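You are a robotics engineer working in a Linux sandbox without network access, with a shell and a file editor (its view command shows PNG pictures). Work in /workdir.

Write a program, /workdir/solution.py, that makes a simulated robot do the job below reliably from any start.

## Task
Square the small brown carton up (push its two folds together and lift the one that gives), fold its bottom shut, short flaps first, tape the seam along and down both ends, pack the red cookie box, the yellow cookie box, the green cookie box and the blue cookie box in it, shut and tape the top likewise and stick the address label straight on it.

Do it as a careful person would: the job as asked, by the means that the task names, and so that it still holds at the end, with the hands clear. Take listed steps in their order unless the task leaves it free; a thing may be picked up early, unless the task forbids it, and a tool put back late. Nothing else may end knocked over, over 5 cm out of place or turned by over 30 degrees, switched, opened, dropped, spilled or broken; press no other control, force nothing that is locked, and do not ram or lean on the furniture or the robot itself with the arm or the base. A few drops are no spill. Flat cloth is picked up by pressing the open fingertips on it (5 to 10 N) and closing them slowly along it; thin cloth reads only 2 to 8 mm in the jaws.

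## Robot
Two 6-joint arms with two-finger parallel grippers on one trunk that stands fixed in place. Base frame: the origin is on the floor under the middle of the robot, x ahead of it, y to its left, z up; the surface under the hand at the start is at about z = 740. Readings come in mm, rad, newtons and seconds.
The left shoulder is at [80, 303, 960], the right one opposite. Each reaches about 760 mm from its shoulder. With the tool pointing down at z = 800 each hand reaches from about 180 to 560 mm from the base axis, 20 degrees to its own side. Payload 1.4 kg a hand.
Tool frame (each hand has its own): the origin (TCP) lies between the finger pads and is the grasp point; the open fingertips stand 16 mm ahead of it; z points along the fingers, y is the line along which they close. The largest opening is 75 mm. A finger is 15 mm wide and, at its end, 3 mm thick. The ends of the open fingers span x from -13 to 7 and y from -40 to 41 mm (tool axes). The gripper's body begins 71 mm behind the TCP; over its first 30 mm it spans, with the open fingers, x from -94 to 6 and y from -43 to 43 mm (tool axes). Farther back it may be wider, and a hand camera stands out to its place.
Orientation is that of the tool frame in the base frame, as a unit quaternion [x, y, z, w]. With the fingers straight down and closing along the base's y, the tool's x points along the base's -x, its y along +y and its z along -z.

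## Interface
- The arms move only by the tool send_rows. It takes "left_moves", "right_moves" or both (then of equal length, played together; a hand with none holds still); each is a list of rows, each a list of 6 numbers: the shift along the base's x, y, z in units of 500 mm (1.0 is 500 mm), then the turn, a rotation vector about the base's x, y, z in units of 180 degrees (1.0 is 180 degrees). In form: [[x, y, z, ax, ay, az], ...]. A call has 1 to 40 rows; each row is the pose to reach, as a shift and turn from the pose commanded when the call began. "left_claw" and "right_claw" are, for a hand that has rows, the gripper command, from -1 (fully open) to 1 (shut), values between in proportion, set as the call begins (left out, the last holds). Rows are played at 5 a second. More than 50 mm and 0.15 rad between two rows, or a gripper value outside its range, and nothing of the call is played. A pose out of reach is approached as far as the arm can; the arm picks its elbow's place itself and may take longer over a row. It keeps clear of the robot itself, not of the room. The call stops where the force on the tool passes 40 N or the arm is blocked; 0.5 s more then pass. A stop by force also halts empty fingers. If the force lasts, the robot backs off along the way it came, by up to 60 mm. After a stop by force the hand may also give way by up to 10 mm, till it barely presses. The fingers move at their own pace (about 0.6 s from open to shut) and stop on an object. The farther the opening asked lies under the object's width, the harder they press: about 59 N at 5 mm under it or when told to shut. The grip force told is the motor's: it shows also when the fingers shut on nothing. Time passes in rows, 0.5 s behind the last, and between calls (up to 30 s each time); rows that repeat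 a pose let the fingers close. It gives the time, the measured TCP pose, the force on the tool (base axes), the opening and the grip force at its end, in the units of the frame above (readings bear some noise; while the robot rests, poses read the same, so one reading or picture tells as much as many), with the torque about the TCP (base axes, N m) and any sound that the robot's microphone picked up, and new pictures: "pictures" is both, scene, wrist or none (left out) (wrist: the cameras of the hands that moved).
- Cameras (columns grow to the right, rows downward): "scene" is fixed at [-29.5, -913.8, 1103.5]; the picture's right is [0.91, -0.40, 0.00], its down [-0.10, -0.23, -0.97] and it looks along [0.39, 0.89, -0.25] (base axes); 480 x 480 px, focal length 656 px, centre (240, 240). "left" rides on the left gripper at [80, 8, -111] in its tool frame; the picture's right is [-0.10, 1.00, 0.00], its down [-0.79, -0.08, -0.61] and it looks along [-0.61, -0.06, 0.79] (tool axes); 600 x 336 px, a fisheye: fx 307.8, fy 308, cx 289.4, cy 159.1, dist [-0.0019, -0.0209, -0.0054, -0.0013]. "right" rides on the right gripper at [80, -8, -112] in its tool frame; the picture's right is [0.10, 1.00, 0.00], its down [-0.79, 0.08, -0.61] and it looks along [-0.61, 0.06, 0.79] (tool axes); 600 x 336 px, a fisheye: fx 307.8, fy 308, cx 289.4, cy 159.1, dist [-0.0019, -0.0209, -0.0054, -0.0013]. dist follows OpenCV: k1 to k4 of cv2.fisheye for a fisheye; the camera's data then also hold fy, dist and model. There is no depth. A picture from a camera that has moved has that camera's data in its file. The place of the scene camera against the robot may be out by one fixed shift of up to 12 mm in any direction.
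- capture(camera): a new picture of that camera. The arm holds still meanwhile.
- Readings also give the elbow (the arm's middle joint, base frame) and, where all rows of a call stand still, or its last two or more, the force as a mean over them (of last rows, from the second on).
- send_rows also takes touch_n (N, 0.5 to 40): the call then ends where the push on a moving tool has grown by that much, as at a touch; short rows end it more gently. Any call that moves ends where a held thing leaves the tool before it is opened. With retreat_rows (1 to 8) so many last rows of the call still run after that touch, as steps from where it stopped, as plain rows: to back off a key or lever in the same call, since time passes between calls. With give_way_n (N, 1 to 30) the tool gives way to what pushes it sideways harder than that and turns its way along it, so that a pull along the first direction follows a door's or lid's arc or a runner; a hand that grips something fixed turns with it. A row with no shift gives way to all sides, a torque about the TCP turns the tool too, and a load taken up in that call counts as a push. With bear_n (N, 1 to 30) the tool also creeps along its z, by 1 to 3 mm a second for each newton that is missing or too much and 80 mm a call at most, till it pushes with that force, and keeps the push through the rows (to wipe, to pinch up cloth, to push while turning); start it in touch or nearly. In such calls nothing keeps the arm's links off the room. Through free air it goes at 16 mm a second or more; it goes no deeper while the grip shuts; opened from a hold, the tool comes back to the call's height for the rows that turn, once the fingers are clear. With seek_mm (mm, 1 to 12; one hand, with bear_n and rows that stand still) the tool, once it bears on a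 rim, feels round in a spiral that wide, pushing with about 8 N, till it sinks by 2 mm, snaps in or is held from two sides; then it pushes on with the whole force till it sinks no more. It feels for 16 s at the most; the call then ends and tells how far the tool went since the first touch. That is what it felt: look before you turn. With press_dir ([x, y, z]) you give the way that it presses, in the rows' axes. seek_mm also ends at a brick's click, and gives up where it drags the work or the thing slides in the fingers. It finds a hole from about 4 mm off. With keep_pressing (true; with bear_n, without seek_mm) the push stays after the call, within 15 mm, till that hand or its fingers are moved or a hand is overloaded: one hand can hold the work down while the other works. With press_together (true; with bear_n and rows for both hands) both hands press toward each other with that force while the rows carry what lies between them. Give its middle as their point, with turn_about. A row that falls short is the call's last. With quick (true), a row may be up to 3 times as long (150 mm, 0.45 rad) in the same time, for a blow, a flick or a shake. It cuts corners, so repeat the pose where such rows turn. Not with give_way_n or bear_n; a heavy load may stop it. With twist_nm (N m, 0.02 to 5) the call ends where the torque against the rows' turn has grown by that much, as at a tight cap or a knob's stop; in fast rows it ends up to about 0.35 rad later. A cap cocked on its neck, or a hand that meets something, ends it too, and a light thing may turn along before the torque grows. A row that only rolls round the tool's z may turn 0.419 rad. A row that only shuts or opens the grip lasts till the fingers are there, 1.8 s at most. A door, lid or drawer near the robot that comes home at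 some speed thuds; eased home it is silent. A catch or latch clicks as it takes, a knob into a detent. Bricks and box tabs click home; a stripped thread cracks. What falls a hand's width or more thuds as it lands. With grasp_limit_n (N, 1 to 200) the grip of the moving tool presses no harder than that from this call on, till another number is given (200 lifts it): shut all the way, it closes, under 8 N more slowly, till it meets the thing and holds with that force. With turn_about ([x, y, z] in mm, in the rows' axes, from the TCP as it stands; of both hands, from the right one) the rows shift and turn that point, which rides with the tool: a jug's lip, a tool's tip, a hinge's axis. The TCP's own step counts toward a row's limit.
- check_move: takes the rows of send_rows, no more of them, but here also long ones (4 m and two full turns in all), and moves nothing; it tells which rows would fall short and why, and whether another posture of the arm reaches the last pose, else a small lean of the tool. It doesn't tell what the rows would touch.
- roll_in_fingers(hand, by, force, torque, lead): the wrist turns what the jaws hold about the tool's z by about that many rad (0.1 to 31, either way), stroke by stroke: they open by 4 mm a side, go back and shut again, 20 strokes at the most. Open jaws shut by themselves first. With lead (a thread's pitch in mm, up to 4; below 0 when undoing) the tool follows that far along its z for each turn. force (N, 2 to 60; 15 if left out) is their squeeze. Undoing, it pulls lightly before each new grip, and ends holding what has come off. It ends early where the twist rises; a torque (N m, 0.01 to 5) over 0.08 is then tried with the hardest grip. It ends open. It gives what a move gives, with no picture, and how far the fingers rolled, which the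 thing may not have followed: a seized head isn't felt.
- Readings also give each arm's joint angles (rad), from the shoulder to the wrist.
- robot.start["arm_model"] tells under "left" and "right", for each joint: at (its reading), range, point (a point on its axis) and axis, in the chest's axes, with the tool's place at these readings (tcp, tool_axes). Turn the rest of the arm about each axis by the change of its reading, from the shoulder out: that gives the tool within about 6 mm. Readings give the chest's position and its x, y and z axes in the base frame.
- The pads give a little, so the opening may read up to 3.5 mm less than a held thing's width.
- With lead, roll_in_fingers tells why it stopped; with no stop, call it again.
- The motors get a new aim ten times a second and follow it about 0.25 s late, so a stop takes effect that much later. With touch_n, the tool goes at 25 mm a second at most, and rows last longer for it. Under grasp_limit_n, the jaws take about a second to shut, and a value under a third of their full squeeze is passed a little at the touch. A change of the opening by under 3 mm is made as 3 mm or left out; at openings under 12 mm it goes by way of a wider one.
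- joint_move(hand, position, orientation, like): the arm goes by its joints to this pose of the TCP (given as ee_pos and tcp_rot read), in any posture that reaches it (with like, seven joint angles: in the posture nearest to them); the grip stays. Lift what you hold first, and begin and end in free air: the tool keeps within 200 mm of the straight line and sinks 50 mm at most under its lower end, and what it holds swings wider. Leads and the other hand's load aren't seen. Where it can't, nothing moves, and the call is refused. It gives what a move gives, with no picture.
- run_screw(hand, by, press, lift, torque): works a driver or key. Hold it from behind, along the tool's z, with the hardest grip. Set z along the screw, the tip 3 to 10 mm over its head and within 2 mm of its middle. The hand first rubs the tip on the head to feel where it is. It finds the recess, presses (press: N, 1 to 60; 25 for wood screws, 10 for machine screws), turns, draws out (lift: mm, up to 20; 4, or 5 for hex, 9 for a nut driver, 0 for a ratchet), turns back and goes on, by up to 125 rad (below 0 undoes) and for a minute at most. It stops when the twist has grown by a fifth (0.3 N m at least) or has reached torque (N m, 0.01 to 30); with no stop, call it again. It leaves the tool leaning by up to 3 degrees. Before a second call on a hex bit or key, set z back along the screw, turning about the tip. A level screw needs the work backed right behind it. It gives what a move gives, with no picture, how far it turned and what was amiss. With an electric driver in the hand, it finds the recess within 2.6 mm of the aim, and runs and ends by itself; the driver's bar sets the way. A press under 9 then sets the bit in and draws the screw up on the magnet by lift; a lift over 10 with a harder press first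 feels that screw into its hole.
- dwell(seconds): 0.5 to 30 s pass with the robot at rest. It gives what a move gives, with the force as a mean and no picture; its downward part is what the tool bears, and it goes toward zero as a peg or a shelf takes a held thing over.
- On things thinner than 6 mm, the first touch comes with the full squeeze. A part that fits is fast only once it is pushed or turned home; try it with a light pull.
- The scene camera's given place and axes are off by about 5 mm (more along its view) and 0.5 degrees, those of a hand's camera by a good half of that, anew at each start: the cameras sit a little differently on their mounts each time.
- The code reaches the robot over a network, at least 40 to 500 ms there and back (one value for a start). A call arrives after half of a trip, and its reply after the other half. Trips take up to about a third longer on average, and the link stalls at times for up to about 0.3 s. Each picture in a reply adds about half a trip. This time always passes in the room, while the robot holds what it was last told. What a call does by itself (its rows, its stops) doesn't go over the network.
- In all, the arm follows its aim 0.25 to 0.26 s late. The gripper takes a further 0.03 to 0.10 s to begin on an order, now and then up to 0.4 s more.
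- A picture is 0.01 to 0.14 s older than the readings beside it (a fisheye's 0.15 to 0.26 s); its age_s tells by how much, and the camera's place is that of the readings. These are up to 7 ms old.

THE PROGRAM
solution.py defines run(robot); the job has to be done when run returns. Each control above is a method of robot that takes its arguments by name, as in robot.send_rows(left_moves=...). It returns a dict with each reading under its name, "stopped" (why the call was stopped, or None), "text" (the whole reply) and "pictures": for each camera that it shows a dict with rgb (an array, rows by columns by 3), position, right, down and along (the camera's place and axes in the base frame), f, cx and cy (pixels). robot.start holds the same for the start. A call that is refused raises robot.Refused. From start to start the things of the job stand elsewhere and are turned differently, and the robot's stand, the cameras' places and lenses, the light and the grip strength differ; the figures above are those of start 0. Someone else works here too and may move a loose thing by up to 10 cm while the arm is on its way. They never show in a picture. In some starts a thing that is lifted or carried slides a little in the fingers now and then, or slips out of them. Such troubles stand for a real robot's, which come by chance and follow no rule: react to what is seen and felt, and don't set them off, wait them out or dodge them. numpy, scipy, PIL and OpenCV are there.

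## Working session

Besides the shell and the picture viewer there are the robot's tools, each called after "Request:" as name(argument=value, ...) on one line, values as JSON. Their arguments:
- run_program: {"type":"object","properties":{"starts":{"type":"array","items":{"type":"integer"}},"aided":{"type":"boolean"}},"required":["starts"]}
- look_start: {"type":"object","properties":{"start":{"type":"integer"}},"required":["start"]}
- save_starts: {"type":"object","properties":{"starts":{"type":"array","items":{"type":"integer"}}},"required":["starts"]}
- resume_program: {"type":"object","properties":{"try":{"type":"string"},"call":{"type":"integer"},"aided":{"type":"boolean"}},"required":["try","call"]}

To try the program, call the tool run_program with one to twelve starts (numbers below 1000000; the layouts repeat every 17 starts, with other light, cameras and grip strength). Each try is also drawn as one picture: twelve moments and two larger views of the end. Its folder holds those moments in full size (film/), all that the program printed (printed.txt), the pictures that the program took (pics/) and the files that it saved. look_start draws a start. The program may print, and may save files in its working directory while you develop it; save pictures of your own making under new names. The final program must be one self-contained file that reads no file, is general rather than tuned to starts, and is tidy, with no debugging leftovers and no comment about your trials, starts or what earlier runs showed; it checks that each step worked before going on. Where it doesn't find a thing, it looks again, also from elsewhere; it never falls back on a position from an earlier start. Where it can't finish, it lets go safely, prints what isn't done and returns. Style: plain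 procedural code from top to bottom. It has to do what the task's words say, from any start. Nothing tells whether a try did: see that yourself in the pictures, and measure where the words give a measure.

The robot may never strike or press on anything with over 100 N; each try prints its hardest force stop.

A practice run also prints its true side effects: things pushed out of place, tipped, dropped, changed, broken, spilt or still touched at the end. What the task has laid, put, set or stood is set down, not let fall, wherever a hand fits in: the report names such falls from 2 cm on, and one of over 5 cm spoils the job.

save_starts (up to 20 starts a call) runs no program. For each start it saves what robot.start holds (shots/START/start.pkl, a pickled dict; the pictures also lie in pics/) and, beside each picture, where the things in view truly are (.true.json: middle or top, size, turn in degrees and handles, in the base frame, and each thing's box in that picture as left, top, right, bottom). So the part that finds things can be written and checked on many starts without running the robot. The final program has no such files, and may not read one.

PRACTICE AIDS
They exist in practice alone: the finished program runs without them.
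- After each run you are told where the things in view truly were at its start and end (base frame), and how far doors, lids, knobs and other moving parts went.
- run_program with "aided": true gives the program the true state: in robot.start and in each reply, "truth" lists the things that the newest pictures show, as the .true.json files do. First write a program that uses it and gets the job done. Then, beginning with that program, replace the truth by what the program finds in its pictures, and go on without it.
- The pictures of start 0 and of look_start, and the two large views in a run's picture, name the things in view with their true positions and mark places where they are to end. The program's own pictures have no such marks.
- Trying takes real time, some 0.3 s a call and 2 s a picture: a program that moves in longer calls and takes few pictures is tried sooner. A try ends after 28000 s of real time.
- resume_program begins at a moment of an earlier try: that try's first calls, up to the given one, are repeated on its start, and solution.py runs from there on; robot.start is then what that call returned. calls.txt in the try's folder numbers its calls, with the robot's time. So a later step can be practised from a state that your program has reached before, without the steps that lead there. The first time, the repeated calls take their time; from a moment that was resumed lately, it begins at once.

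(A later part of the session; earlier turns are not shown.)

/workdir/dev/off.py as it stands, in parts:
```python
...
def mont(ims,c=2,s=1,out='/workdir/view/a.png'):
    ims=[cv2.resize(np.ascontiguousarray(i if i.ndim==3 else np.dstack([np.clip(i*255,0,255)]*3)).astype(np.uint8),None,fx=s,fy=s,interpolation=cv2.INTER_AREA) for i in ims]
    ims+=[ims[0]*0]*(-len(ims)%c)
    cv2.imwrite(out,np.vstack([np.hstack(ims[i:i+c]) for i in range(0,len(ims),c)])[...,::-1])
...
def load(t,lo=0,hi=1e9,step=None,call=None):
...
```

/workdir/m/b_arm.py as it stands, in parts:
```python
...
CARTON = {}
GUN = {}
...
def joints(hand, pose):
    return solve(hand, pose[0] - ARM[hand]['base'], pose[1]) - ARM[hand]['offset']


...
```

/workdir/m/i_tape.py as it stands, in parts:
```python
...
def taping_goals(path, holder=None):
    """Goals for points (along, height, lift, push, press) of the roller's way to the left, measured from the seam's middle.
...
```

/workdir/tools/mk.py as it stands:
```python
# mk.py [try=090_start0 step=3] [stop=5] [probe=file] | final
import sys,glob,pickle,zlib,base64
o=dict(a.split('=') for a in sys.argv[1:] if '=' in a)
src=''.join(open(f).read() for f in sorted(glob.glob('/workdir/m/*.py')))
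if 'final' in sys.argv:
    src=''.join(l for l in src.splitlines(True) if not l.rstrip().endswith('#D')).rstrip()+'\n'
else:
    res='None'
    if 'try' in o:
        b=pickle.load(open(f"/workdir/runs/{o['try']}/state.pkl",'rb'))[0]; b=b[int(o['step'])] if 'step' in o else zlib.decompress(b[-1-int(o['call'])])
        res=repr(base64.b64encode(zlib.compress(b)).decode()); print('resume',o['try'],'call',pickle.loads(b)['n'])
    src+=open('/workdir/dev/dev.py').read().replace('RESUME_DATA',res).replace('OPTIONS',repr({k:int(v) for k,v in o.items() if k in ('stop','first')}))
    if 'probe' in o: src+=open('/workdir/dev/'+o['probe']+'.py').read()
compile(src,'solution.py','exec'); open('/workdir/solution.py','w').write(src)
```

```bash
cd /workdir; for t in 119_start7 120_start9 120_start13 120_start14 124_start10 124_start1 124_start3 124_start6; do echo $t; grep -E '\((-55|-10|40|88), 11.5|snap|== (6|12)' runs/$t/log.txt | cut -c1-130; done; grep -n -A14 'def gunstate' dev/*.py tools/mk.py | cut -c1-220; cat m/e_pose.py
```

```text
119_start7
#203 == 6 taping the bottom t 393 cpu 27
#210 (-55, 11.5, 56, 0, 6) rol [-62 2 4] e56 ln1 y-1 g [-5 1 1] F [-1 -3 0] c [416 -22] -91
#213 (-10, 11.5, 50, 0, 6) rol [-12 -1 5] e50 ln0 y-1 g [-4 1 1] F [-1 -3 -2] c [416 -22] -91
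#214 (40, 11.5, 45, 0, 6) rol [39 -2 5] e46 ln0 y-1 g [-3 1 0] F [-2 -4 0] c [416 -22] -91
#215 (88, 11.5, 40, 0, 6) rol [87 -2 6] e41 ln0 y-1 g [-2 0 0] F [0 -3 0] c [416 -22] -91
#226 !  heard: snap
#373 == 12 taping the top t 792 cpu 38
#380 (-55, 11.5, 56, 0, 6) rol [-62 7 2] e56 ln1 y2 g [-4 2 1] F [0 -1 -1] c [416 -16] -89
#383 (-10, 11.5, 50, 0, 6) rol [-11 3 3] e50 ln0 y1 g [-4 1 0] F [-1 -2 0] c [416 -16] -89
#384 (40, 11.5, 45, 0, 6) rol [39 4 4] e46 ln0 y2 g [-3 0 0] F [0 -4 -1] c [416 -16] -89
#385 (88, 11.5, 40, 0, 6) rol [86 6 4] e41 ln0 y1 g [-3 0 0] F [-1 -3 1] c [416 -16] -89
#394 !  heard: snap, rip
#398 !  heard: snap
120_start9
#203 == 6 taping the bottom t 461 cpu 35
#210 (-55, 11.5, 56, 0, 6) rol [-65 1 5] e55 ln1 y-0 g [-4 1 0] F [0 -1 2] c [404 -16] -93
#213 (-10, 11.5, 50, 0, 6) rol [-13 -1 6] e50 ln0 y-0 g [-4 0 0] F [-1 -2 0] c [404 -16] -93
#214 (40, 11.5, 45, 0, 6) rol [39 -3 6] e45 ln0 y-0 g [-3 0 0] F [0 -2 1] c [404 -16] -93
#215 (88, 11.5, 40, 0, 6) rol [87 -1 7] e40 ln0 y0 g [-3 -1 -1] F [-1 -4 1] c [404 -16] -93
#226 !  heard: snap
#404 == 12 taping the top t 972 cpu 48
#411 (-55, 11.5, 56, 0, 6) rol [-66 5 6] e55 ln0 y-1 g [-1 1 2] F [-1 -3 1] c [416 -12] -88
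#414 (-10, 11.5, 50, 0, 6) rol [-11 2 6] e50 ln0 y-1 g [-1 0 1] F [1 -2 0] c [416 -10] -88
#415 (40, 11.5, 45, 0, 6) rol [36 1 7] e45 ln0 y-1 g [0 0 1] F [0 -3 2] c [416 -10] -88
#416 (88, 11.5, 40, 0, 6) rol [89 -3 8] e40 ln-0 y-1 g [0 -1 0] F [-1 -4 1] c [416 -10] -88
#425 !  heard: snap, rip
#429 !  heard: snap
120_start13
#213 == 6 taping the bottom t 431 cpu 35
#220 (-55, 11.5, 56, 0, 6) rol [-64 1 5] e55 ln0 y1 g [-3 2 -1] F [-1 -2 0] c [406 -16] -94
#223 (-10, 11.5, 50, 0, 6) rol [-10 1 6] e50 ln0 y1 g [-3 1 -1] F [-1 -1 1] c [406 -16] -94
#224 (40, 11.5, 45, 0, 6) rol [39 1 7] e45 ln0 y1 g [-2 0 -1] F [0 -2 1] c [406 -16] -94
#225 (88, 11.5, 40, 0, 6) rol [88 2 8] e41 ln-0 y1 g [-1 -1 -2] F [-1 -2 1] c [406 -16] -94
#236 !  heard: snap
#408 == 12 taping the top t 898 cpu 48
#415 (-55, 11.5, 56, 0, 6) rol [-62 8 1] e56 ln1 y1 g [-5 3 -2] F [0 -1 0] c [420 -16] -89
#418 (-10, 11.5, 50, 0, 6) rol [-12 4 2] e50 ln1 y1 g [-4 1 -2] F [0 -2 -1] c [420 -16] -89
#419 (40, 11.5, 45, 0, 6) rol [40 4 2] e45 ln0 y1 g [-3 1 -3] F [-1 -3 0] c [420 -16] -89
#420 (88, 11.5, 40, 0, 6) rol [90 4 3] e41 ln0 y1 g [-2 0 -3] F [-1 -5 1] c [420 -16] -89
#429 !  heard: snap, rip
#433 !  heard: snap
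120_start14
#214 == 6 taping the bottom t 456 cpu 35
#221 (-55, 11.5, 56, 0, 6) rol [-64 1 6] e55 ln1 y-0 g [-3 2 1] F [-1 -2 1] c [412 -20] -94
#224 (-10, 11.5, 50, 0, 6) rol [-11 -1 7] e50 ln1 y-0 g [-2 1 0] F [1 -1 0] c [412 -20] -94
#225 (40, 11.5, 45, 0, 6) rol [39 -1 7] e45 ln0 y-0 g [-1 1 -2] F [0 -2 0] c [412 -20] -94
#226 (88, 11.5, 40, 0, 6) rol [89 -1 7] e41 ln0 y-0 g [-2 0 -1] F [-1 -5 0] c [412 -20] -94
#237 !  heard: snap
#403 == 12 taping the top t 918 cpu 47
#410 (-55, 11.5, 56, 0, 6) rol [-62 6 2] e55 ln1 y1 g [-4 2 1] F [-1 -2 0] c [416 -14] -88
#413 (-10, 11.5, 50, 0, 6) rol [-8 5 2] e50 ln1 y1 g [-4 2 0] F [-1 -3 0] c [416 -14] -88
#414 (40, 11.5, 45, 0, 6) rol [43 2 4] e46 ln0 y1 g [-3 0 -1] F [-2 -2 -1] c [416 -14] -88
#415 (88, 11.5, 40, 0, 6) rol [89 5 5] e41 ln0 y1 g [-3 -1 -2] F [0 -3 1] c [416 -14] -88
#424 !  heard: snap, rip
#428 !  heard: snap
124_start10
#209 == 6 taping the bottom t 414 cpu 35
124_start1
#208 == 6 taping the bottom t 403 cpu 34
124_start3
#226 == 6 taping the bottom t 449 cpu 35
124_start6
#227 == 6 taping the bottom t 467 cpu 36
dev/dev.py:90:def gunstate(tag=''):
dev/dev.py-91-    if DEV.get('dry'): return
dev/dev.py-92-    p, R = where('right'); G = R @ GUN['grip'][1].T; o = p - G @ GUN['grip'][0]; t = DEV['now'].get('gun'); c = DEV['T']['c inside']
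dev/dev.py-93-    F = rz(c['yaw'] + 180 * (abs(wrap(c['yaw'] + 90)) < 90)); r = (o + G @ ROLLER - vec(*c['top'][:2], TABLE + CARTON['rim'] + 3)) @ F
dev/dev.py-94-    m = tcarton(); T = DEV['now']
dev/dev.py-95-    log(tag, 'rol', r.round().astype(int), 'e%.0f ln%.0f y%.0f' % (np.degrees(np.arctan2(-G[2, 0], -G[:, 0] @ F[:, 0])), np.degrees(np.arcsin(G[2, 2])), wrap(yaw_of(G[:, 2] @ F) - 90, 180)),
dev/dev.py-96-        'g', t and ((vec(*t['centre']) - o) @ G).round().astype(int), 'F', np.round(NOW['right_ft_force']).astype(int), 'c', m[0][:2].round().astype(int), round(m[1]),
dev/dev.py-97-        *[k.split()[1][0].upper() + k.split()[2][0] + '%.0f' % T[k]['now'] for k in sorted(T) if 'flap' in k and abs(T[k]['now']) > 2.5 and abs(T[k]['now'] - 90) > 2.5])
# ---------------------------------------------------------------- the carton's shape, and poses of the hands

RIGHT, FAR, LEFT, NEAR = 0, 90, 180, 270
ROLLER = vec(142, -52, 0)
GUN_BALLS = np.array([(x, -18, 0, 15) for x in range(-140, -20, 22)] + [(142, -52, z, 11.5) for z in (-18, 0, 18)]
                     + [(*heading(yaw)[:2] * 34 + (35, 8), z, 22) for yaw in range(0, 360, 45) for z in (-12, 12)]
                     + [(110, -28, z, 18) for z in (-12, 12)])


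def flap_point(hinge, out, fold, radius, off):
    """A point at a radius from a flap's hinge and off its inner face."""
    return hinge + rz(out) @ ry(-fold) @ vec(off, 0, radius)


def hinge_of(place, side, along=0):
    """A point on the upper hinge of the wall that faces side degrees off the carton's long axis."""
    long_wall = side % 180 != 0
    return spot((place[0], place[1], place[2] + side), 75 if long_wall else 100, along, CARTON['rim'] - 3 * (not long_wall))


def standing_carton(place, folds=(0, 0, 0, 0), shear=0):
    """Floor, walls and upper flaps, with the flaps' folds in the order of the sides 0, 90, 180 and 270."""
    boxes = [block(place, (0, 0, 3), (200, 150, 6))] * (CARTON['rim'] < 150)
    for k, fold in enumerate(folds):
        long_wall = k % 2
        out = place[2] + 90 * k + shear * (not long_wall)
        hinge = spot(place, up=CARTON['rim'] - 3 * (not long_wall)) + heading(place[2] + 90 * k + shear * long_wall) * (100, 75)[long_wall]
        half = (75, 100)[long_wall]
        height = hinge[2] - TABLE
        boxes.append((hinge + heading(out) * 1.5 - Z * height / 2, rz(out), vec(1.5, half + 1, height / 2)))
        boxes.append((flap_point(hinge, out, fold, 37.5, 1.5), rz(out) @ ry(-fold), vec(1.5, half + 1, 37.5)))
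    return boxes


def pinch(hand, hinge, out, fold, slant, radius):
    """Pose that pinches a flap at a radius from its hinge, the fingers slanted along the flap from the hand's side."""
    R = rz(out) @ ry(-fold) @ rx(-SIDE[hand] * slant)
    return flap_point(hinge, out, fold, radius, 1.5), R @ axes(-Z, Y * SIDE[hand])


def gun_axes(way, lift):
    """Axes of the upright gun that rolls toward the yaw way, its handle leading at the angle lift."""
    return rz(way) @ ry(-lift) @ np.c_[-X, Z, Y]


def gun_pose(roller, R, push=np.zeros(3)):
    """Pose of the right hand that bears the gun with its roller here, pushing with this force."""
    origin = roller - R @ ROLLER
    pose = origin + R @ GUN['grip'][0], R @ GUN['grip'][1]
    return pushing('right', pose, (origin + R @ vec(14, -3, 0), 5 * Z), (roller, push))


def hold_gun(grip):
    GUN['grip'] = grip
    ARM['right']['load'] = np.c_[(GUN_BALLS[:, :3] - grip[0]) @ grip[1], GUN_BALLS[:, 3]]
```

```bash
cd /workdir; ls runs/125_start10 runs/125_start10/pics | tail -40; cat dev/off.py | head -60
```

```text
467_right.json
467_right.png
469_right.json
469_right.png
471_right.json
471_right.png
473_right.json
473_right.png
475_right.json
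475_right.png
477_right.json
477_right.png
479_right.json
479_right.png
481_right.json
481_right.png
485_right.json
485_right.png
487_right.json
487_right.png
489_right.json
489_right.png
491_right.json
491_right.png
493_right.json
493_right.png
499_right.json
499_right.png
501_right.json
501_right.png
503_right.json
503_right.png
505_right.json
505_right.png
507_right.json
507_right.png
511_right.json
511_right.png
513_left.json
513_left.png
# offline use: exec(open('/workdir/dev/off.py').read())
import glob,pickle,time,sys,os
for _f in sorted(glob.glob('/workdir/m/*.py')): exec(compile(open(_f).read(),_f,'exec'))
np.set_printoptions(precision=1, suppress=True, linewidth=190)
exec(compile(open('/workdir/dev/dev.py').read().replace('RESUME_DATA','None').replace('OPTIONS','{}'),'dev.py','exec'))
DEV['off']=True
class _R: pass
def setup(s=0):
    r=_R(); r.start=pickle.load(open(f'/workdir/shots/{s}/start.pkl','rb')); begin(r)
setup()
def mont(ims,c=2,s=1,out='/workdir/view/a.png'):
    ims=[cv2.resize(np.ascontiguousarray(i if i.ndim==3 else np.dstack([np.clip(i*255,0,255)]*3)).astype(np.uint8),None,fx=s,fy=s,interpolation=cv2.INTER_AREA) for i in ims]
    ims+=[ims[0]*0]*(-len(ims)%c)
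    cv2.imwrite(out,np.vstack([np.hstack(ims[i:i+c]) for i in range(0,len(ims),c)])[...,::-1])
def dq(h,pose): return np.degrees(joints(h,pose)).round()
def load(t,lo=0,hi=1e9,step=None,call=None):
    saved,raw,st=pickle.load(open(glob.glob(f'/workdir/runs/{t}/state.pkl')[-1],'rb'))
    if step is not None: st=pickle.loads(saved[step])
    if call is not None: st=pickle.loads(zlib.decompress(saved[-1-call]))
    DEV['T']=st.get('T',{})
    for k,v in STORES().items(): v.clear(); v.update(st.get(k,{}))
    if 'carton' in PLACE: set_carton()
    out=[]
    for n,h,p,now,T in raw:
        if lo<=n<=hi:
            NOW.update(now); v=develop(h,dict(p,rgb=cv2.imdecode(p['rgb'],1))); v.update(n=n,T=T); out.append(v); DEV['T']=T
    return out
class Dry:
    "a robot that does exactly what it is told"
    def send_rows(self,**a):
        r={k:v for k,v in NOW.items() if k.startswith(('left_','right_','t'))}; r.update(stopped=None,text='')
        for h in HANDS:
            if h+'_moves' in a:
                p,R,_=ARM[h]['sent']; row=np.array(a[h+'_moves'][-1]); p=p+row[:3]*500; R=rotation(row[3:]*np.pi)@R
                r[h+'_ee_pos']=p; r[h+'_tcp_rot']=Rotation.from_matrix(R).as_quat()
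                if h in DEV['lastpose']: r[h+'_joint angles']=np.insert(joints(h,DEV['lastpose'][h]),2,0)
            if h+'_claw' in a: r[h+'_opening']=max((1-a[h+'_claw'])*37.5,DEV.get('held',2))
        o=[]
        for h,L in DEV['track'].items():
            q=np.array([joints(h,p) for p in L]); w=r[h+'_opening']; names=list(SOLID)+['arm']
            g={k:round(float(clearance(h,q,w,[x for x in names if x!=k]).min())) for k in names}
            if len(DEV['track'])==2: g['arm']=round(min(float(ball_gap(*[np.concatenate(body(k,joints(k,DEV['track'][k][i]),r[k+'_opening'])) for k in HANDS]))-25 for i in range(len(L))))
            m=np.degrees(np.minimum(q-LOW,HIGH-q).min(0)); g={k:v for k,v in g.items() if v<DEV.get('thr',15) and k not in DEV.get('mute',())}
            if m.min()<DEV.get('sthr',12) or g: o.append('%s J%d:%.0f %s'%(h[0],m.argmin()+1,m.min(),' '.join('%s=%d'%x for x in g.items())))
        DEV['track']={}
        if o:
            f=[f for f in traceback.extract_stack() if '/m/' in f.filename and 'b_arm' not in f.filename]
            print('  ',f and '%s:%d'%(f[-1].name,f[-1].lineno),' | '.join(o))
        return r
def dry(**k):
    global watch
    ROBOT['link']=Dry(); DEV.update(dry=True,track={},lastpose={},**k)
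    def watch(h,pose): DEV['track'].setdefault(h,[]).append(pose); DEV['lastpose'][h]=pose
    for h in HANDS: NOW[h+'_joint angles']=np.insert(joints(h,aim(h)),2,0)
def scene(s,leaf=(680,50,0)):
    sys.path.insert(0,'/workdir/tools'); from lay import layout
    setup(); T=layout(s)
    for c in COOKIES: t=T[c+' cookie box']; put(c,(*t['centre'][:2],t['yaw']))
    t=T.get('red tape gun',dict(centre=(400,-270),yaw=8)); put('gun',(*t['centre'][:2],t['yaw'])); GUN['home']=PLACE['gun']
    t=T['address label']; put('label',(*t['centre'][:2],t['yaw']+90)); put('leaflet',leaf)
```

```bash
cd /workdir; ls runs/125_start10/pics/*.png | awk -F/ '{print $4}' | tr '\n' ' ' | tail -c 900; echo; sed -n '1,3p' runs/125_start10/calls.txt | cut -c1-200; grep -n 'snap' runs/125_start10/calls.txt | cut -c1-250; cat dev/dev.py | cut -c1-240
```

```text
png 238_right.png 240_right.png 243_right.png 247_right.png 249_right.png 251_right.png 253_right.png 255_right.png 257_right.png 259_right.png 261_right.png 266_right.png 268_right.png 270_right.png 272_right.png 274_right.png 280_right.png 282_right.png 284_right.png 286_right.png 288_right.png 290_right.png 292_right.png 297_right.png 299_left.png 306_right.png 322_right.png 329_left.png 332_left.png 340_left.png 342_left.png 351_left.png 353_left.png 362_left.png 364_left.png 372_left.png 374_left.png 383_left.png 385_left.png 396_right.png 403_right.png 456_right.png 458_right.png 460_right.png 463_right.png 467_right.png 469_right.png 471_right.png 473_right.png 475_right.png 477_right.png 479_right.png 481_right.png 485_right.png 487_right.png 489_right.png 491_right.png 493_right.png 499_right.png 501_right.png 503_right.png 505_right.png 507_right.png 511_right.png 513_left.png 
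1 2.2 s send_rows
2 5.8 s send_rows
3 5.9 s capture
import pickle, base64, zlib, time, traceback
np.set_printoptions(precision=1, suppress=True, linewidth=190)
DEV = dict(n=0, T={}, now={}, off=False, fits=[], opt=OPTIONS, resume=RESUME_DATA, saved={}, low={}, views=[], nfit=0)
def fmt(a): return ('%.1f' % a if abs(a) >= 2 else '%.2f' % a) if isinstance(a, (float, np.floating)) else ' '.join(str(a).split()).replace('[ ', '[')
def log(*a):
    s = '#%d ' % DEV['n'] + ' '.join(map(fmt, a))
    if DEV['off']: print(s)
    else: open('log.txt', 'a').write(s + '\n')
def why(h, q, w=None):
    names = list(SOLID) + ['arm']; g = {k: round(float(clearance(h, q, w, [x for x in names if x != k]))) for k in names}
    return {k: v for k, v in sorted(g.items(), key=lambda x: x[1])[:2]}
def watch(h, pose):
    s = slack(h, pose)
    if s < min(3, DEV['low'].get(h, (9,))[0]): DEV['low'][h] = (s, np.degrees(joints(h, pose)).round())
def show_fit(views, boxes, found):
    ims = []
    for v, (m, e, n, _) in list(zip(views, found))[-(99 if DEV['off'] else 4):]:
        im = v['rgb'].copy(); im[v['open'] < .5] //= 2
        for p in e: cv2.circle(im, np.round(p).astype(int).tolist(), 2, (255, 0, 255), -1)
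        for p in pixels(v, mark_points(boxes, m)[0]): cv2.circle(im, np.round(p).astype(int).tolist(), 1, (0, 255, 0), -1)
        ims.append(im)
    DEV['fits'] = ims
    if not DEV['off'] and ims:
        DEV['nfit'] += 1; cv2.imwrite('fit%03d_%02d.jpg' % (DEV['n'], DEV['nfit'] % 100), np.hstack(ims)[..., ::-1])
def _note(r):
    if r.get('truth') is not None:
        DEV['now'] = {t['name'].replace('small brown carton', 'c').replace(' cookie box', '').replace('red tape ', '').replace('address ', '').strip(): {k: v for k, v in t.items() if k != 'box'} for t in r['truth']}; DEV['T'].update(DEV['no
_ask = ask
def keep(): DEV['saved'][-DEV['n'] - 1] = zlib.compress(pickle.dumps(dict(STORES(), n=DEV['n'], T=DEV['T'], step=DEV.get('step'))))
def ask(control, **a):
    if not DEV['off']: keep()
    r = _ask(control, **a); DEV['n'] += 1; _note(r)
    odd = [k + ': ' + str(r[k]) for k in r if not k.startswith(('left_', 'right_', 'chest', 'left joints', 'right joints', 'stop')) and k not in ('t', 'text', 'pictures', 'truth', 'taken')]
    if control == 'check_move': log('?', r['text'][:110])
    elif odd or r['stopped']: log('!', r['stopped'] or '', *odd)
    for h, v in DEV['low'].items(): log('low slack', h, *v)
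    DEV['low'] = {}
    return r
_develop = develop
def develop(hand, picture):
    if not DEV['off']: DEV['views'].append((DEV['n'], hand, dict(picture, rgb=cv2.imencode('.png', picture['rgb'])[1]), {k: v for k, v in NOW.items() if k not in ('pictures', 'truth', 'text', 'arm_model', 'view')}, dict(DEV['T'])))
    return _develop(hand, picture)
def truth(name):
    t = DEV['T'].get(name)
    return t and '%s%s y%s t%s' % ('' if name in DEV['now'] else '(old)', vec(*t['centre']), t.get('yaw'), t.get('tilt'))
STORES = lambda: {k: v for k, v in globals().items() if k in ('ARM', 'PLACE', 'SOLID', 'CARTON', 'GUN', 'ROOM')}
def run(robot):
    begin(robot); _note(robot.start); first = 0
    if DEV['resume']:
        st = pickle.loads(zlib.decompress(base64.b64decode(DEV['resume'])))
        for k, v in STORES().items(): v.clear(); v.update(st.get(k, {}))
        if 'carton' in PLACE: set_carton()
        DEV['n'] = st['n']; DEV['T'] = {**st['T'], **DEV['T']}; first = DEV['opt'].get('first', st['step'])
    try:
        for k in range(first, len(STEPS) + 1):
            DEV['step'] = k; DEV['saved'][k] = pickle.dumps(dict(STORES(), n=DEV['n'], T=DEV['T'], step=k))
            if k == len(STEPS) or k == DEV['opt'].get('stop'): print('OK to', k, '#', DEV['n']); break
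            log('==', k, STEPS[k][0], 't %.0f cpu %.0f' % (NOW['t'], time.process_time())); STEPS[k][1](*STEPS[k][2:])
        if 'probe' in globals(): probe()
    except Exception as e:
        log(repr(e) + str([(f.name, f.line[:40]) for f in traceback.extract_tb(e.__traceback__)][:0:-1]) if not isinstance(e, RuntimeError) else 'FAIL %s %s' % (e, [f.name for f in traceback.extract_tb(e.__traceback__)][1:])); print('FAIL',
    keep(); pickle.dump((DEV['saved'], DEV['views'], STORES()), open('state.pkl', 'wb'))
def tplace(name):
    T = DEV['T']
    if name == 'flat':
        if 'c' not in T: return None
        p = vec(*T['c']['centre'][:2], T['c']['yaw']); return vec(*spot(p, 75)[:2], p[2])
    if name == 'carton': return tcarton() and vec(*tcarton()[0][:2], tcarton()[1])
    t = T.get({'leaflet': 'carton leaflet'}.get(name, name))
    return t and vec(*t['centre'][:2], t['yaw'] + 90 * (name in ('label', 'leaflet')))
def miss(name, place):
    t = tplace(name)
    if t is None: return ''
    d = place[:3] - t; d[2] = wrap(d[2], 180 if name in COOKIES + ('carton',) else 360); return 'miss ' + fmt(d)
def tcarton():
    T = DEV['T']
    if 'c left wall' not in T or 'c right wall' not in T: return None
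    a, b = vec(*T['c left wall']['centre']), vec(*T['c right wall']['centre']); return (a + b) / 2, yaw_of(b - a)
def state(tag='', hands=HANDS):
    T = DEV['now']; o = []
    for h in hands:
        d = where(h)[0] + 16 * where(h)[1][:, 2] - aim(h)[0] - 16 * aim(h)[1][:, 2]
        o.append('%s d%s F%s w%.0f' % (h[0], fmt(d.round().astype(int)), fmt(np.round(NOW[h + '_ft_force']).astype(int)), opening(h)))
    if 'c left wall' in T and 'c right wall' in T: o.append('mid %s y%.0f' % (fmt(tcarton()[0].round().astype(int)), tcarton()[1]))
    if 'c' in T: o.append('t%s' % T['c']['tilt'])
    w = [T[k]['now'] if k != 'c back wall' else 180 - T[k]['now'] for k in ('c left wall', 'c right wall', 'c back wall') if k in T]
    if w: o.append('th%.0f' % w[0])
    o += [k.split()[1][0].upper() + k.split()[2][0] + '%.0f' % T[k]['now'] for k in sorted(T) if 'flap' in k and abs(T[k]['now']) > 2.5 and (abs(T[k]['now'] - 90) > 2.5 or CARTON.get('rim') == 175 or 'top' in k)]
    if not DEV.get('dry'): log(tag, *o)
def gunstate(tag=''):
    if DEV.get('dry'): return
    p, R = where('right'); G = R @ GUN['grip'][1].T; o = p - G @ GUN['grip'][0]; t = DEV['now'].get('gun'); c = DEV['T']['c inside']
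    F = rz(c['yaw'] + 180 * (abs(wrap(c['yaw'] + 90)) < 90)); r = (o + G @ ROLLER - vec(*c['top'][:2], TABLE + CARTON['rim'] + 3)) @ F
    m = tcarton(); T = DEV['now']
    log(tag, 'rol', r.round().astype(int), 'e%.0f ln%.0f y%.0f' % (np.degrees(np.arctan2(-G[2, 0], -G[:, 0] @ F[:, 0])), np.degrees(np.arcsin(G[2, 2])), wrap(yaw_of(G[:, 2] @ F) - 90, 180)),
        'g', t and ((vec(*t['centre']) - o) @ G).round().astype(int), 'F', np.round(NOW['right_ft_force']).astype(int), 'c', m[0][:2].round().astype(int), round(m[1]),
        *[k.split()[1][0].upper() + k.split()[2][0] + '%.0f' % T[k]['now'] for k in sorted(T) if 'flap' in k and abs(T[k]['now']) > 2.5 and abs(T[k]['now'] - 90) > 2.5])
```

```bash
cd /workdir; cat tools/o; cat > /tmp/a.py <<'E'
V=load('125_start10',415,441)
print([v['n'] for v in V])
mont([v['rgb'] for v in V if v['n'] in (421,427,429,433,435,437)],2)
for v in V:
    t=v['T']['gun']; print(v['n'],t)
E
tools/o | cut -c1-260
```

```text
#!/bin/bash
# run an offline script with capped output
python3 ${1:-/tmp/a.py} 2>&1 | cut -c1-${W:-190} | head -${N:-45}
Traceback (most recent call last):
  File "/tmp/a.py", line 1, in <module>
    V=load('125_start10',415,441)
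      ^^^^
NameError: name 'load' is not defined. Did you mean: 'float'?
```

View /workdir/view/a.png

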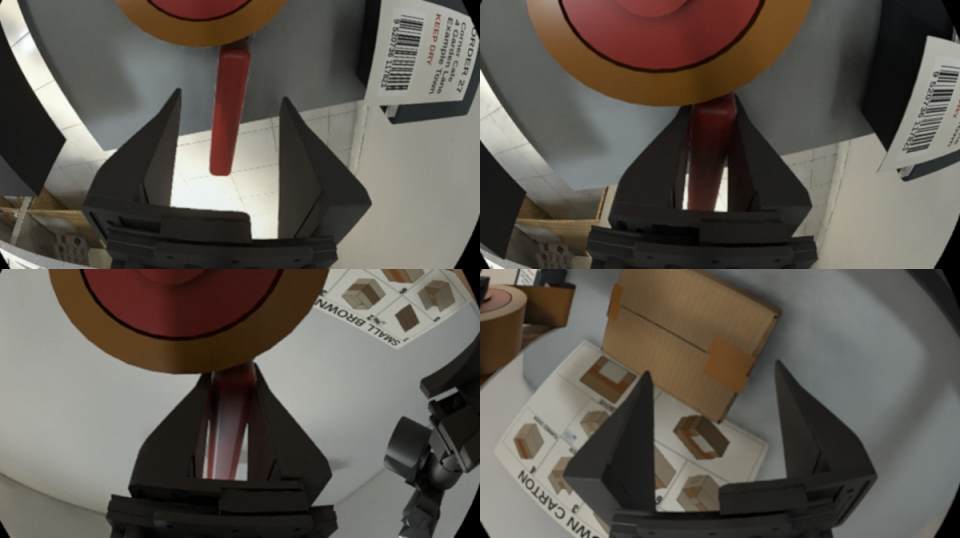

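```bash
cd /workdir; W=130 N=40 tools/l 120_start13 409 434; cat > /tmp/a.py <<'E'
exec(open('/workdir/dev/off.py').read())
V=load('125_start10',415,441,call=429)
mont([v['rgb'] for v in V if v['n'] in (427,429,433,437)],2,.8)
for v in V:
    t=v['T']['gun']; print(v['n'],t)
for press in (0,6):
    g=taping_goals([(-55,11.5,56,0,press)])[0]['right']; q=joints('right',g)+g[2]
    print(press,np.degrees(g[2]))
print(CARTON, GUN['lead'])
E
W=260 tools/o; cat m/b_arm.py
```

```text
#410 (-145, -52, 78, 0, 0) rol [-144 -4 -48] e79 ln-1 y1 g [-6 1 -1] F [-1 -2 -3] c [420 -16] -89
#411 (-130, -52, 78, 0, 0) rol [-132 -1 -51] e78 ln-1 y2 g [-7 2 -1] F [0 -1 -4] c [420 -16] -89
#412 !  heard: rip
#412 (-114.5, -52, 78, 4.5, 0) rol [-109 -3 -50] e80 ln-1 y2 g [-6 4 -1] F [0 -5 -3] c [420 -16] -89
#413 !  heard: rip
#413 (-114.5, -12, 63, 4.5, 0) rol [-111 1 -13] e64 ln-1 y2 g [-5 4 -1] F [-1 -5 -4] c [420 -16] -89
#414 (-90, 11, 56, 0, 0) rol [-89 2 11] e57 ln-1 y1 g [-5 1 -1] F [0 -2 -4] c [420 -16] -89
#415 !  heard: rip, rip
#415 (-55, 11.5, 56, 0, 6) rol [-62 8 1] e56 ln1 y1 g [-5 3 -2] F [0 -1 0] c [420 -16] -89
#418 !  heard: rip
#418 (-10, 11.5, 50, 0, 6) rol [-12 4 2] e50 ln1 y1 g [-4 1 -2] F [0 -2 -1] c [420 -16] -89
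#419 !  heard: rip, rip
#419 (40, 11.5, 45, 0, 6) rol [40 4 2] e45 ln0 y1 g [-3 1 -3] F [-1 -3 0] c [420 -16] -89
#420 !  heard: rip, rip
#420 (88, 11.5, 40, 0, 6) rol [90 4 3] e41 ln0 y1 g [-2 0 -3] F [-1 -5 1] c [420 -16] -89
#421 (118, -16, 37, 0, 0) rol [120 5 -14] e38 ln-1 y1 g [-2 -2 -3] F [0 -2 -3] c [420 -16] -89
#421 plans [(20, 0), (17, 0), (15, 0), (13, 4), (13, 4)]
#422 (118, -16, 30, 0, 0) rol [117 6 -16] e31 ln-1 y1 g [-3 -3 -3] F [-2 -4 -3] c [420 -16] -89
#424 ? every row is in reach
#426 !  heard: rip
#426 (114.5, -16, 30, -4, 0) rol [107 7 -20] e29 ln0 y1 g [-5 -4 0] F [0 6 -4] c [420 -16] -89
#427 !  heard: rip
#427 (114.5, -35, 29, -4, 0) rol [108 7 -29] e29 ln-0 y0 g [-5 -4 0] F [-1 0 -3] c [420 -16] -89
#428 !  heard: rip
#428 (114.5, -54, 28, -4, 0) rol [109 7 -52] e28 ln-0 y1 g [-4 -4 -1] F [-2 1 -3] c [420 -16] -89
#429 !  heard: snap, rip
#429 (114.5, -54, 40, -4, 0) rol [109 5 -63] e39 ln-0 y1 g [-4 -4 0] F [1 7 -4] c [420 -16] -89
#430 (130, -54, 42, 0, 0) rol [131 5 -50] e43 ln-1 y1 g [-1 -2 -4] F [-2 -4 -3] c [420 -16] -89
#433 !  heard: snap
#433 (-130, 55, 60, 0, 0) rol [-130 -4 56] e61 ln-1 y1 g [-7 0 1] F [2 1 -4] c [420 -16] -89
415 {'name': 'red tape gun', 'centre': [420.0, -197.0, 956.0], 'size': [307.0, 125.0, 58.0], 'yaw': -77.0, 'tilt': 92, 'foot_top_z': [792.0, 1120.0], 'handles': [[414.0, -161.0, 1044.0]]}
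417 {'name': 'red tape gun', 'centre': [418.0, -183.0, 956.0], 'size': [307.0, 125.0, 58.0], 'yaw': -75.0, 'tilt': 93, 'foot_top_z': [791.0, 1120.0], 'handles': [[412.0, -146.0, 1043.0]]}
419 {'name': 'red tape gun', 'centre': [415.0, -169.0, 953.0], 'size': [307.0, 125.0, 58.0], 'yaw': -75.0, 'tilt': 93, 'foot_top_z': [789.0, 1117.0], 'handles': [[409.0, -132.0, 1041.0]]}
421 {'name': 'red tape gun', 'centre': [414.0, -152.0, 953.0], 'size': [307.0, 125.0, 58.0], 'yaw': -74.0, 'tilt': 93, 'foot_top_z': [789.0, 1118.0], 'handles': [[408.0, -115.0, 1041.0]]}
423 {'name': 'red tape gun', 'centre': [411.0, -134.0, 973.0], 'size': [307.0, 125.0, 58.0], 'yaw': -78.0, 'tilt': 93, 'foot_top_z': [806.0, 1139.0], 'handles': [[404.0, -88.0, 1055.0]]}
425 {'name': 'red tape gun', 'centre': [411.0, -113.0, 988.0], 'size': [307.0, 125.0, 58.0], 'yaw': -82.0, 'tilt': 92, 'foot_top_z': [822.0, 1154.0], 'handles': [[404.0, -55.0, 1063.0]]}
427 {'name': 'red tape gun', 'centre': [408.0, -72.0, 1008.0], 'size': [307.0, 125.0, 58.0], 'yaw': -83.0, 'tilt': 92, 'foot_top_z': [845.0, 1170.0], 'handles': [[401.0, -4.0, 1075.0]]}
429 {'name': 'red tape gun', 'centre': [406.0, -39.0, 999.0], 'size': [307.0, 125.0, 58.0], 'yaw': -86.0, 'tilt': 91, 'foot_top_z': [838.0, 1161.0], 'handles': [[402.0, 29.0, 1065.0]]}
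433 {'name': 'red tape gun', 'centre': [408.0, 27.0, 995.0], 'size': [307.0, 125.0, 58.0], 'yaw': -86.0, 'tilt': 91, 'foot_top_z': [837.0, 1153.0], 'handles': [[403.0, 101.0, 1055.0]]}
435 {'name': 'red tape gun', 'centre': [407.0, 87.0, 990.0], 'size': [307.0, 125.0, 58.0], 'yaw': -85.0, 'tilt': 91, 'foot_top_z': [837.0, 1143.0], 'handles': [[401.0, 165.0, 1044.0]]}
437 {'name': 'red tape gun', 'centre': [405.0, 144.0, 984.0], 'size': [307.0, 125.0, 58.0], 'yaw': -86.0, 'tilt': 92, 'foot_top_z': [837.0, 1131.0], 'handles': [[399.0, 227.0, 1031.0]]}
439 {'name': 'red tape gun', 'centre': [400.0, 185.0, 964.0], 'size': [307.0, 125.0, 58.0], 'yaw': -85.0, 'tilt': 92, 'foot_top_z': [821.0, 1107.0], 'handles': [[393.0, 270.0, 1006.0]]}
441 {'name': 'red tape gun', 'centre': [398.0, 198.0, 951.0], 'size': [307.0, 125.0, 58.0], 'yaw': -85.0, 'tilt': 92, 'foot_top_z': [819.0, 1082.0], 'handles': [[391.0, 287.0, 982.0]]}
0 [ 0.  -1.4 -1.1 -3.3 -0.5 -1.9]
6 [ 0.   0.2  0.1 -0.2  0.2  1.4]
{'angle': np.float64(85.66941560116182), 'rim': 103, 'folds': [90, 90, 90, 90]} [-3.2  4.2 -2.8]
# ---------------------------------------------------------------- moving
# All poses are true ones: the joint offsets that the cameras find are taken out on the way to the robot.

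ROBOT = {}
NOW = {}
ARM = {}
PLACE = {}
SOLID = {}
CARTON = {}
GUN = {}
ROOM = {}


class Slipped(RuntimeError):
    """A held thing has left the fingers."""


def ask(control, **arguments):
    reply = getattr(ROBOT['link'], control)(**arguments)
    NOW.update(reply, sounds=NOW['sounds'] + (reply.get('heard') or ''))
    return reply


def begin(robot):
    ROBOT['link'] = robot
    for store in (NOW, ARM, PLACE, SOLID, CARTON, GUN, ROOM):
        store.clear()
    NOW.update(robot.start, sounds='')
    for hand in HANDS:
        ARM[hand] = dict(offset=np.zeros(6), base=np.zeros(3), mount=np.zeros(6), load=np.zeros((0, 4)), holds=False)
        rest(hand)
    SOLID['table'] = [block((0, 0, 0), (0, 0, -200), (4000, 4000, 400))]
    SOLID['trunk'] = [block((0, 0, 0), (0, 0, 100), (350, 1000, 80)), block((0, 0, 0), (10, 0, 600), (100, 90, 1000))]


def read_joints(hand):
    return np.delete(NOW[hand + '_joint angles'], 2)


def pose_at(hand, q):
    p, R = frames(hand, q + ARM[hand]['offset'])[-1]
    return p + ARM[hand]['base'], R


def where(hand):
    return pose_at(hand, read_joints(hand))


def aim(hand):
    return ARM[hand]['aim'][:2]


def opening(hand):
    return NOW[hand + '_opening']


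def joints(hand, pose):
    return solve(hand, pose[0] - ARM[hand]['base'], pose[1]) - ARM[hand]['offset']


def slack(hand, pose):
    """Degrees that the tightest joint has left at this pose."""
    q = joints(hand, pose)
    return np.degrees(np.minimum(q - LOW, HIGH - q).min())


def rest(hand):
    """Take the measured pose as the commanded one, as the robot does after a stop."""
    sent = vec(*NOW[hand + '_ee_pos']), Rotation.from_quat(NOW[hand + '_tcp_rot']).as_matrix(), 0
    ARM[hand].update(sent=sent, aim=where(hand) + (0,), drift=np.zeros(6))


def pushing(hand, pose, *loads):
    """The pose with the preload at which the soft joints exert these (point, force) loads."""
    links = frames(hand, joints(hand, pose) + ARM[hand]['offset'])
    torque = [sum(np.cross(at - ARM[hand]['base'] - p, force) for at, force in loads) @ R[:, k]
              for (p, R), k in zip(links, JOINT_AXES)]
    return pose[0], pose[1], torque * senses(hand) / STIFFNESS


def leaning(hand, pose, press, pull=np.zeros(3)):
    """The pose with its fingertips pressing down and pulling."""
    return pushing(hand, pose, (behind(pose, -16)[0], pull - press * Z))


def pieces(starts, ends, step, turn):
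    """Cut the moves of the hands into equally many pieces of at most step mm and turn degrees."""
    count = max(max(length(ends[h][0] - starts[h][0]) / step,
                    np.degrees(length(rotvec(ends[h][1] @ starts[h][1].T))) / turn) for h in ends)
    return [{h: between(starts[h], ends[h], s) for h in ends} for s in np.linspace(0, 1, int(count) + 2)[1:]]


def make_rows(goals, step, turn):
    """Rows that go straight through the goals, each a {hand: pose}, and lead the joints by their friction.

    Each row gives, for each hand, the pose to send, the pose aimed at, the way the joints drift and the goal's number.
    """
    rows = [{h: ARM[h] for h in goals[0]}]
    before = {h: joints(h, aim(h)) + ARM[h]['aim'][2] for h in goals[0]}
    for number, goal in enumerate(goals):
        goal = {h: (tuple(pose) + (0,))[:3] for h, pose in goal.items()}
        for piece in pieces({h: rows[-1][h]['aim'] for h in goal}, goal, step, turn):
            raw, drift = {}, {}
            for h, pose in piece.items():
                if slack(h, pose) < -6:
                    log('REACH', h, pose[0], np.degrees(joints(h, pose)))  #D
                    raise RuntimeError(f'a pose lies out of the {h} arm\'s reach')
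                watch(h, pose)  #D
                q = joints(h, pose) + pose[2]
                drift[h] = np.clip(rows[-1][h]['drift'] + (q - before[h]) / np.radians(.2), -1, 1)
                before[h] = q
                raw[h] = frames(h, np.clip(q + FRICTION * drift[h], LOW + .01, HIGH - .01))[-1] + (0,)
            rows += [{h: dict(sent=sent[h], aim=piece[h], drift=drift[h], goal=number) for h in goal}
                     for sent in pieces({h: rows[-1][h]['sent'] for h in goal}, raw, 48, 8.3)]
    return rows[1:]


def as_moves(rows):
    return {h + '_moves': [np.r_[(row[h]['sent'][0] - p) / 500, rotvec(row[h]['sent'][1] @ R.T) / np.pi].tolist() for row in rows]
            for h in rows[0] for p, R, _ in [ARM[h]['sent']]}


def allowed(*goals):
    """Whether the robot itself would go through these goals."""
    return 'fall short' not in ask('check_move', **as_moves(make_rows(goals, 44, 8)[:40]))['text']


def move(*goals, step=35, turn=7, hold=0, jaws=None, **options):
    """Go straight through the goals, each a {hand: pose}.

    Raises RuntimeError if the robot stops on the way, except where open fingers merely part from a thing.
    """
    for h in jaws or {}:
        ARM[h]['holds'] = False
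    rows = make_rows(goals, step, turn)
    rows += rows[-1:] * hold
    claws = {h + '_claw': float(1 - width / 37.5) for h, width in (jaws or {}).items()}
    for first in range(0, len(rows), 40):
        part = rows[first:first + 40]
        reply = ask('send_rows', **as_moves(part), **claws, **options)
        if reply['stopped'] or 'out of reach' in reply['text']:
            aims = {h: ARM[h]['aim'] for h in HANDS}
            for h in HANDS if reply['stopped'] else goals[0]:
                rest(h)
            parted = re.search(r'row (\d+) \((\w+) hand\): the held thing left', reply['stopped'] or '')
            if parted and not ARM[parted[2]]['holds']:
                left_over = goals[part[:int(parted[1])][-1][next(iter(goals[0]))]['goal']:]
                return move(*[{**aims, **goal} for goal in left_over], step=step, turn=turn, hold=hold, **options)
            if parted:
                raise Slipped(f'a thing slipped from the {parted[2]} hand')
            raise RuntimeError(f'a move was stopped ({reply["stopped"] or "out of reach"})')
        for h, row in part[-1].items():
            ARM[h].update(row)


def go(hand, *poses, jaw=None, **options):
    move(*[{hand: pose} for pose in poses], jaws=None if jaw is None else {hand: jaw}, **options)


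def shift(hand, by, **options):
    go(hand, (aim(hand)[0] + by, aim(hand)[1]), **options)


def grip(hand, width, force=200):
    """Set the jaws where the hand stands; gives the opening that they come to."""
    if ask('send_rows', **{hand + '_moves': [[0.] * 6] * 4, hand + '_claw': float(1 - width / 37.5)}, grasp_limit_n=force)['stopped']:
        for h in HANDS:
            rest(h)
    ARM[hand]['holds'] = width == 0
    return opening(hand)


def body(hand, q, width=None):
    """Balls of the upper arm, of the forearm, and of the hand with what it holds."""
    links = [(p + ARM[hand]['base'], R) for p, R in frames(hand, q + ARM[hand]['offset'])]
    tool = np.r_[hand_balls(opening(hand) if width is None else width), ARM[hand]['load']]
    return arm_balls(links) + (carried(links[-1], tool),)


def gaps(hand, q, width=None, ignore=()):
    """Distances of the arm from itself and from each thing that is known, for one set of joint angles or many."""
    upper, fore, tool = body(hand, q, width)
    balls = np.concatenate([fore, tool], -2)
    found = [ball_gap(tool, upper)]
    if 'arm' not in ignore:
        other = np.concatenate(body(OTHER[hand], joints(OTHER[hand], aim(OTHER[hand]))))
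        found.append(ball_gap(np.concatenate([upper, balls], -2), other) - 25)
    for name in sorted(set(SOLID) - set(ignore)):
        found.append(np.min([box_distance(balls[..., :3], box) - balls[..., 3] for box in SOLID[name]], (0, -1)))
    return np.stack(found, -1)


def clearance(hand, q, width=None, ignore=()):
    return gaps(hand, q, width, ignore).min(-1)


def fits(hand, poses, width, ignore=(), room=5, spare=4):
    """Whether the arm reaches all these poses and is clear there."""
    return (all(slack(hand, pose) > spare for pose in poses)
            and clearance(hand, np.array([joints(hand, pose) for pose in poses]), width, ignore).min() > room)


def route(hand, start, goal, width, room):
    """Joint-space corners of a way that keeps room mm clear, or less near its ends; None if there is none."""
    ends = [(pose_at(hand, q)[0], q, gaps(hand, q, width)) for q in (start, goal)]

    def free(a, b):
        way = np.linspace(a, b, 3 + int(np.abs((b - a) * (2, 2, 2, 1, 1, .6)).max() / .06))
        p = pose_at(hand, way)[0]
        need = np.min([gap - 1.5 + room / 240 * (length(p - at) + 40 * length(way - q))[:, None] for at, q, gap in ends], 0)
        return all((gaps(hand, way[k::4], width) > np.minimum(need[k::4], room)).all() for k in range(min(4, len(way))))

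    if free(start, goal):
        return [goal]
    dice = np.random.default_rng(0)
    vias = [joints(hand, (p + Z * up - R[:, 2] * back, R)) for p, R in (pose_at(hand, start), pose_at(hand, goal))
            for up in (0, 40, 90, 150) for back in (0, 40, 90) if up or back]
    corners = np.array([start, goal, joints(hand, (vec(300, 300 * SIDE[hand], 1010), ori(0, 15)))])
    vias = np.r_[vias, dice.dirichlet((1, 1, .6), 300) @ corners + dice.normal(0, 1, (300, 6)) * dice.uniform(.1, .6, (300, 1))]
    vias = np.clip(vias, LOW + .06, HIGH - .06)
    links = frames(hand, vias)
    wrist_ahead = ((links[4][0] - links[0][0]) * links[0][1][..., 0]).sum(1) > 90
    vias = vias[wrist_ahead & (clearance(hand, vias, width) > room)]
    near_start, near_goal = [], []
    for via in vias[np.argsort(length(vias - start) + length(vias - goal))][:90]:
        a, b = free(start, via), free(via, goal)
        if a and b:
            return [via, goal]
        for first, second in [(via, v) for v in near_goal[-4:] if a] + [(v, via) for v in near_start[-4:] if b]:
            if free(first, second):
                return [first, second, goal]
        near_start += [via] * a
        near_goal += [via] * b
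    return None


def travel(hand, pose, jaw=None, **options):
    """Go to a pose by the joints, round all that is in the way."""
    start, goal = joints(hand, aim(hand)), joints(hand, pose)
    width = max(opening(hand), jaw or 0)
    corners = route(hand, start, goal, width, 28) or route(hand, start, goal, width, 12)
    if corners is None:
        log('NO WAY', hand, pose[0], why(hand, start, width), why(hand, goal, width))  #D
        raise RuntimeError(f'the {hand} arm finds no free way')
    poses = []
    for a, b in zip([start] + corners, corners):
        p = pose_at(hand, np.linspace(a, b, 9))[0]
        count = int(max(8 * length(np.diff(p, axis=0)).max() / 40, length(b - a) / .2)) + 2
        poses += [pose_at(hand, q) for q in np.linspace(a, b, count)[1:]]
    go(hand, *[p + tuple(pose[2:]) for p in poses], jaw=jaw, **{'step': 44, 'turn': 8, **options})
    if options.get('hold') and length(where(hand)[0] - aim(hand)[0]) > 8: log('lag', hand, where(hand)[0] - aim(hand)[0])  #D


def make_way(hand, jaw=None):
    if not ARM[hand]['holds']:
        travel(hand, pose_at(hand, PARKED), jaw)
```

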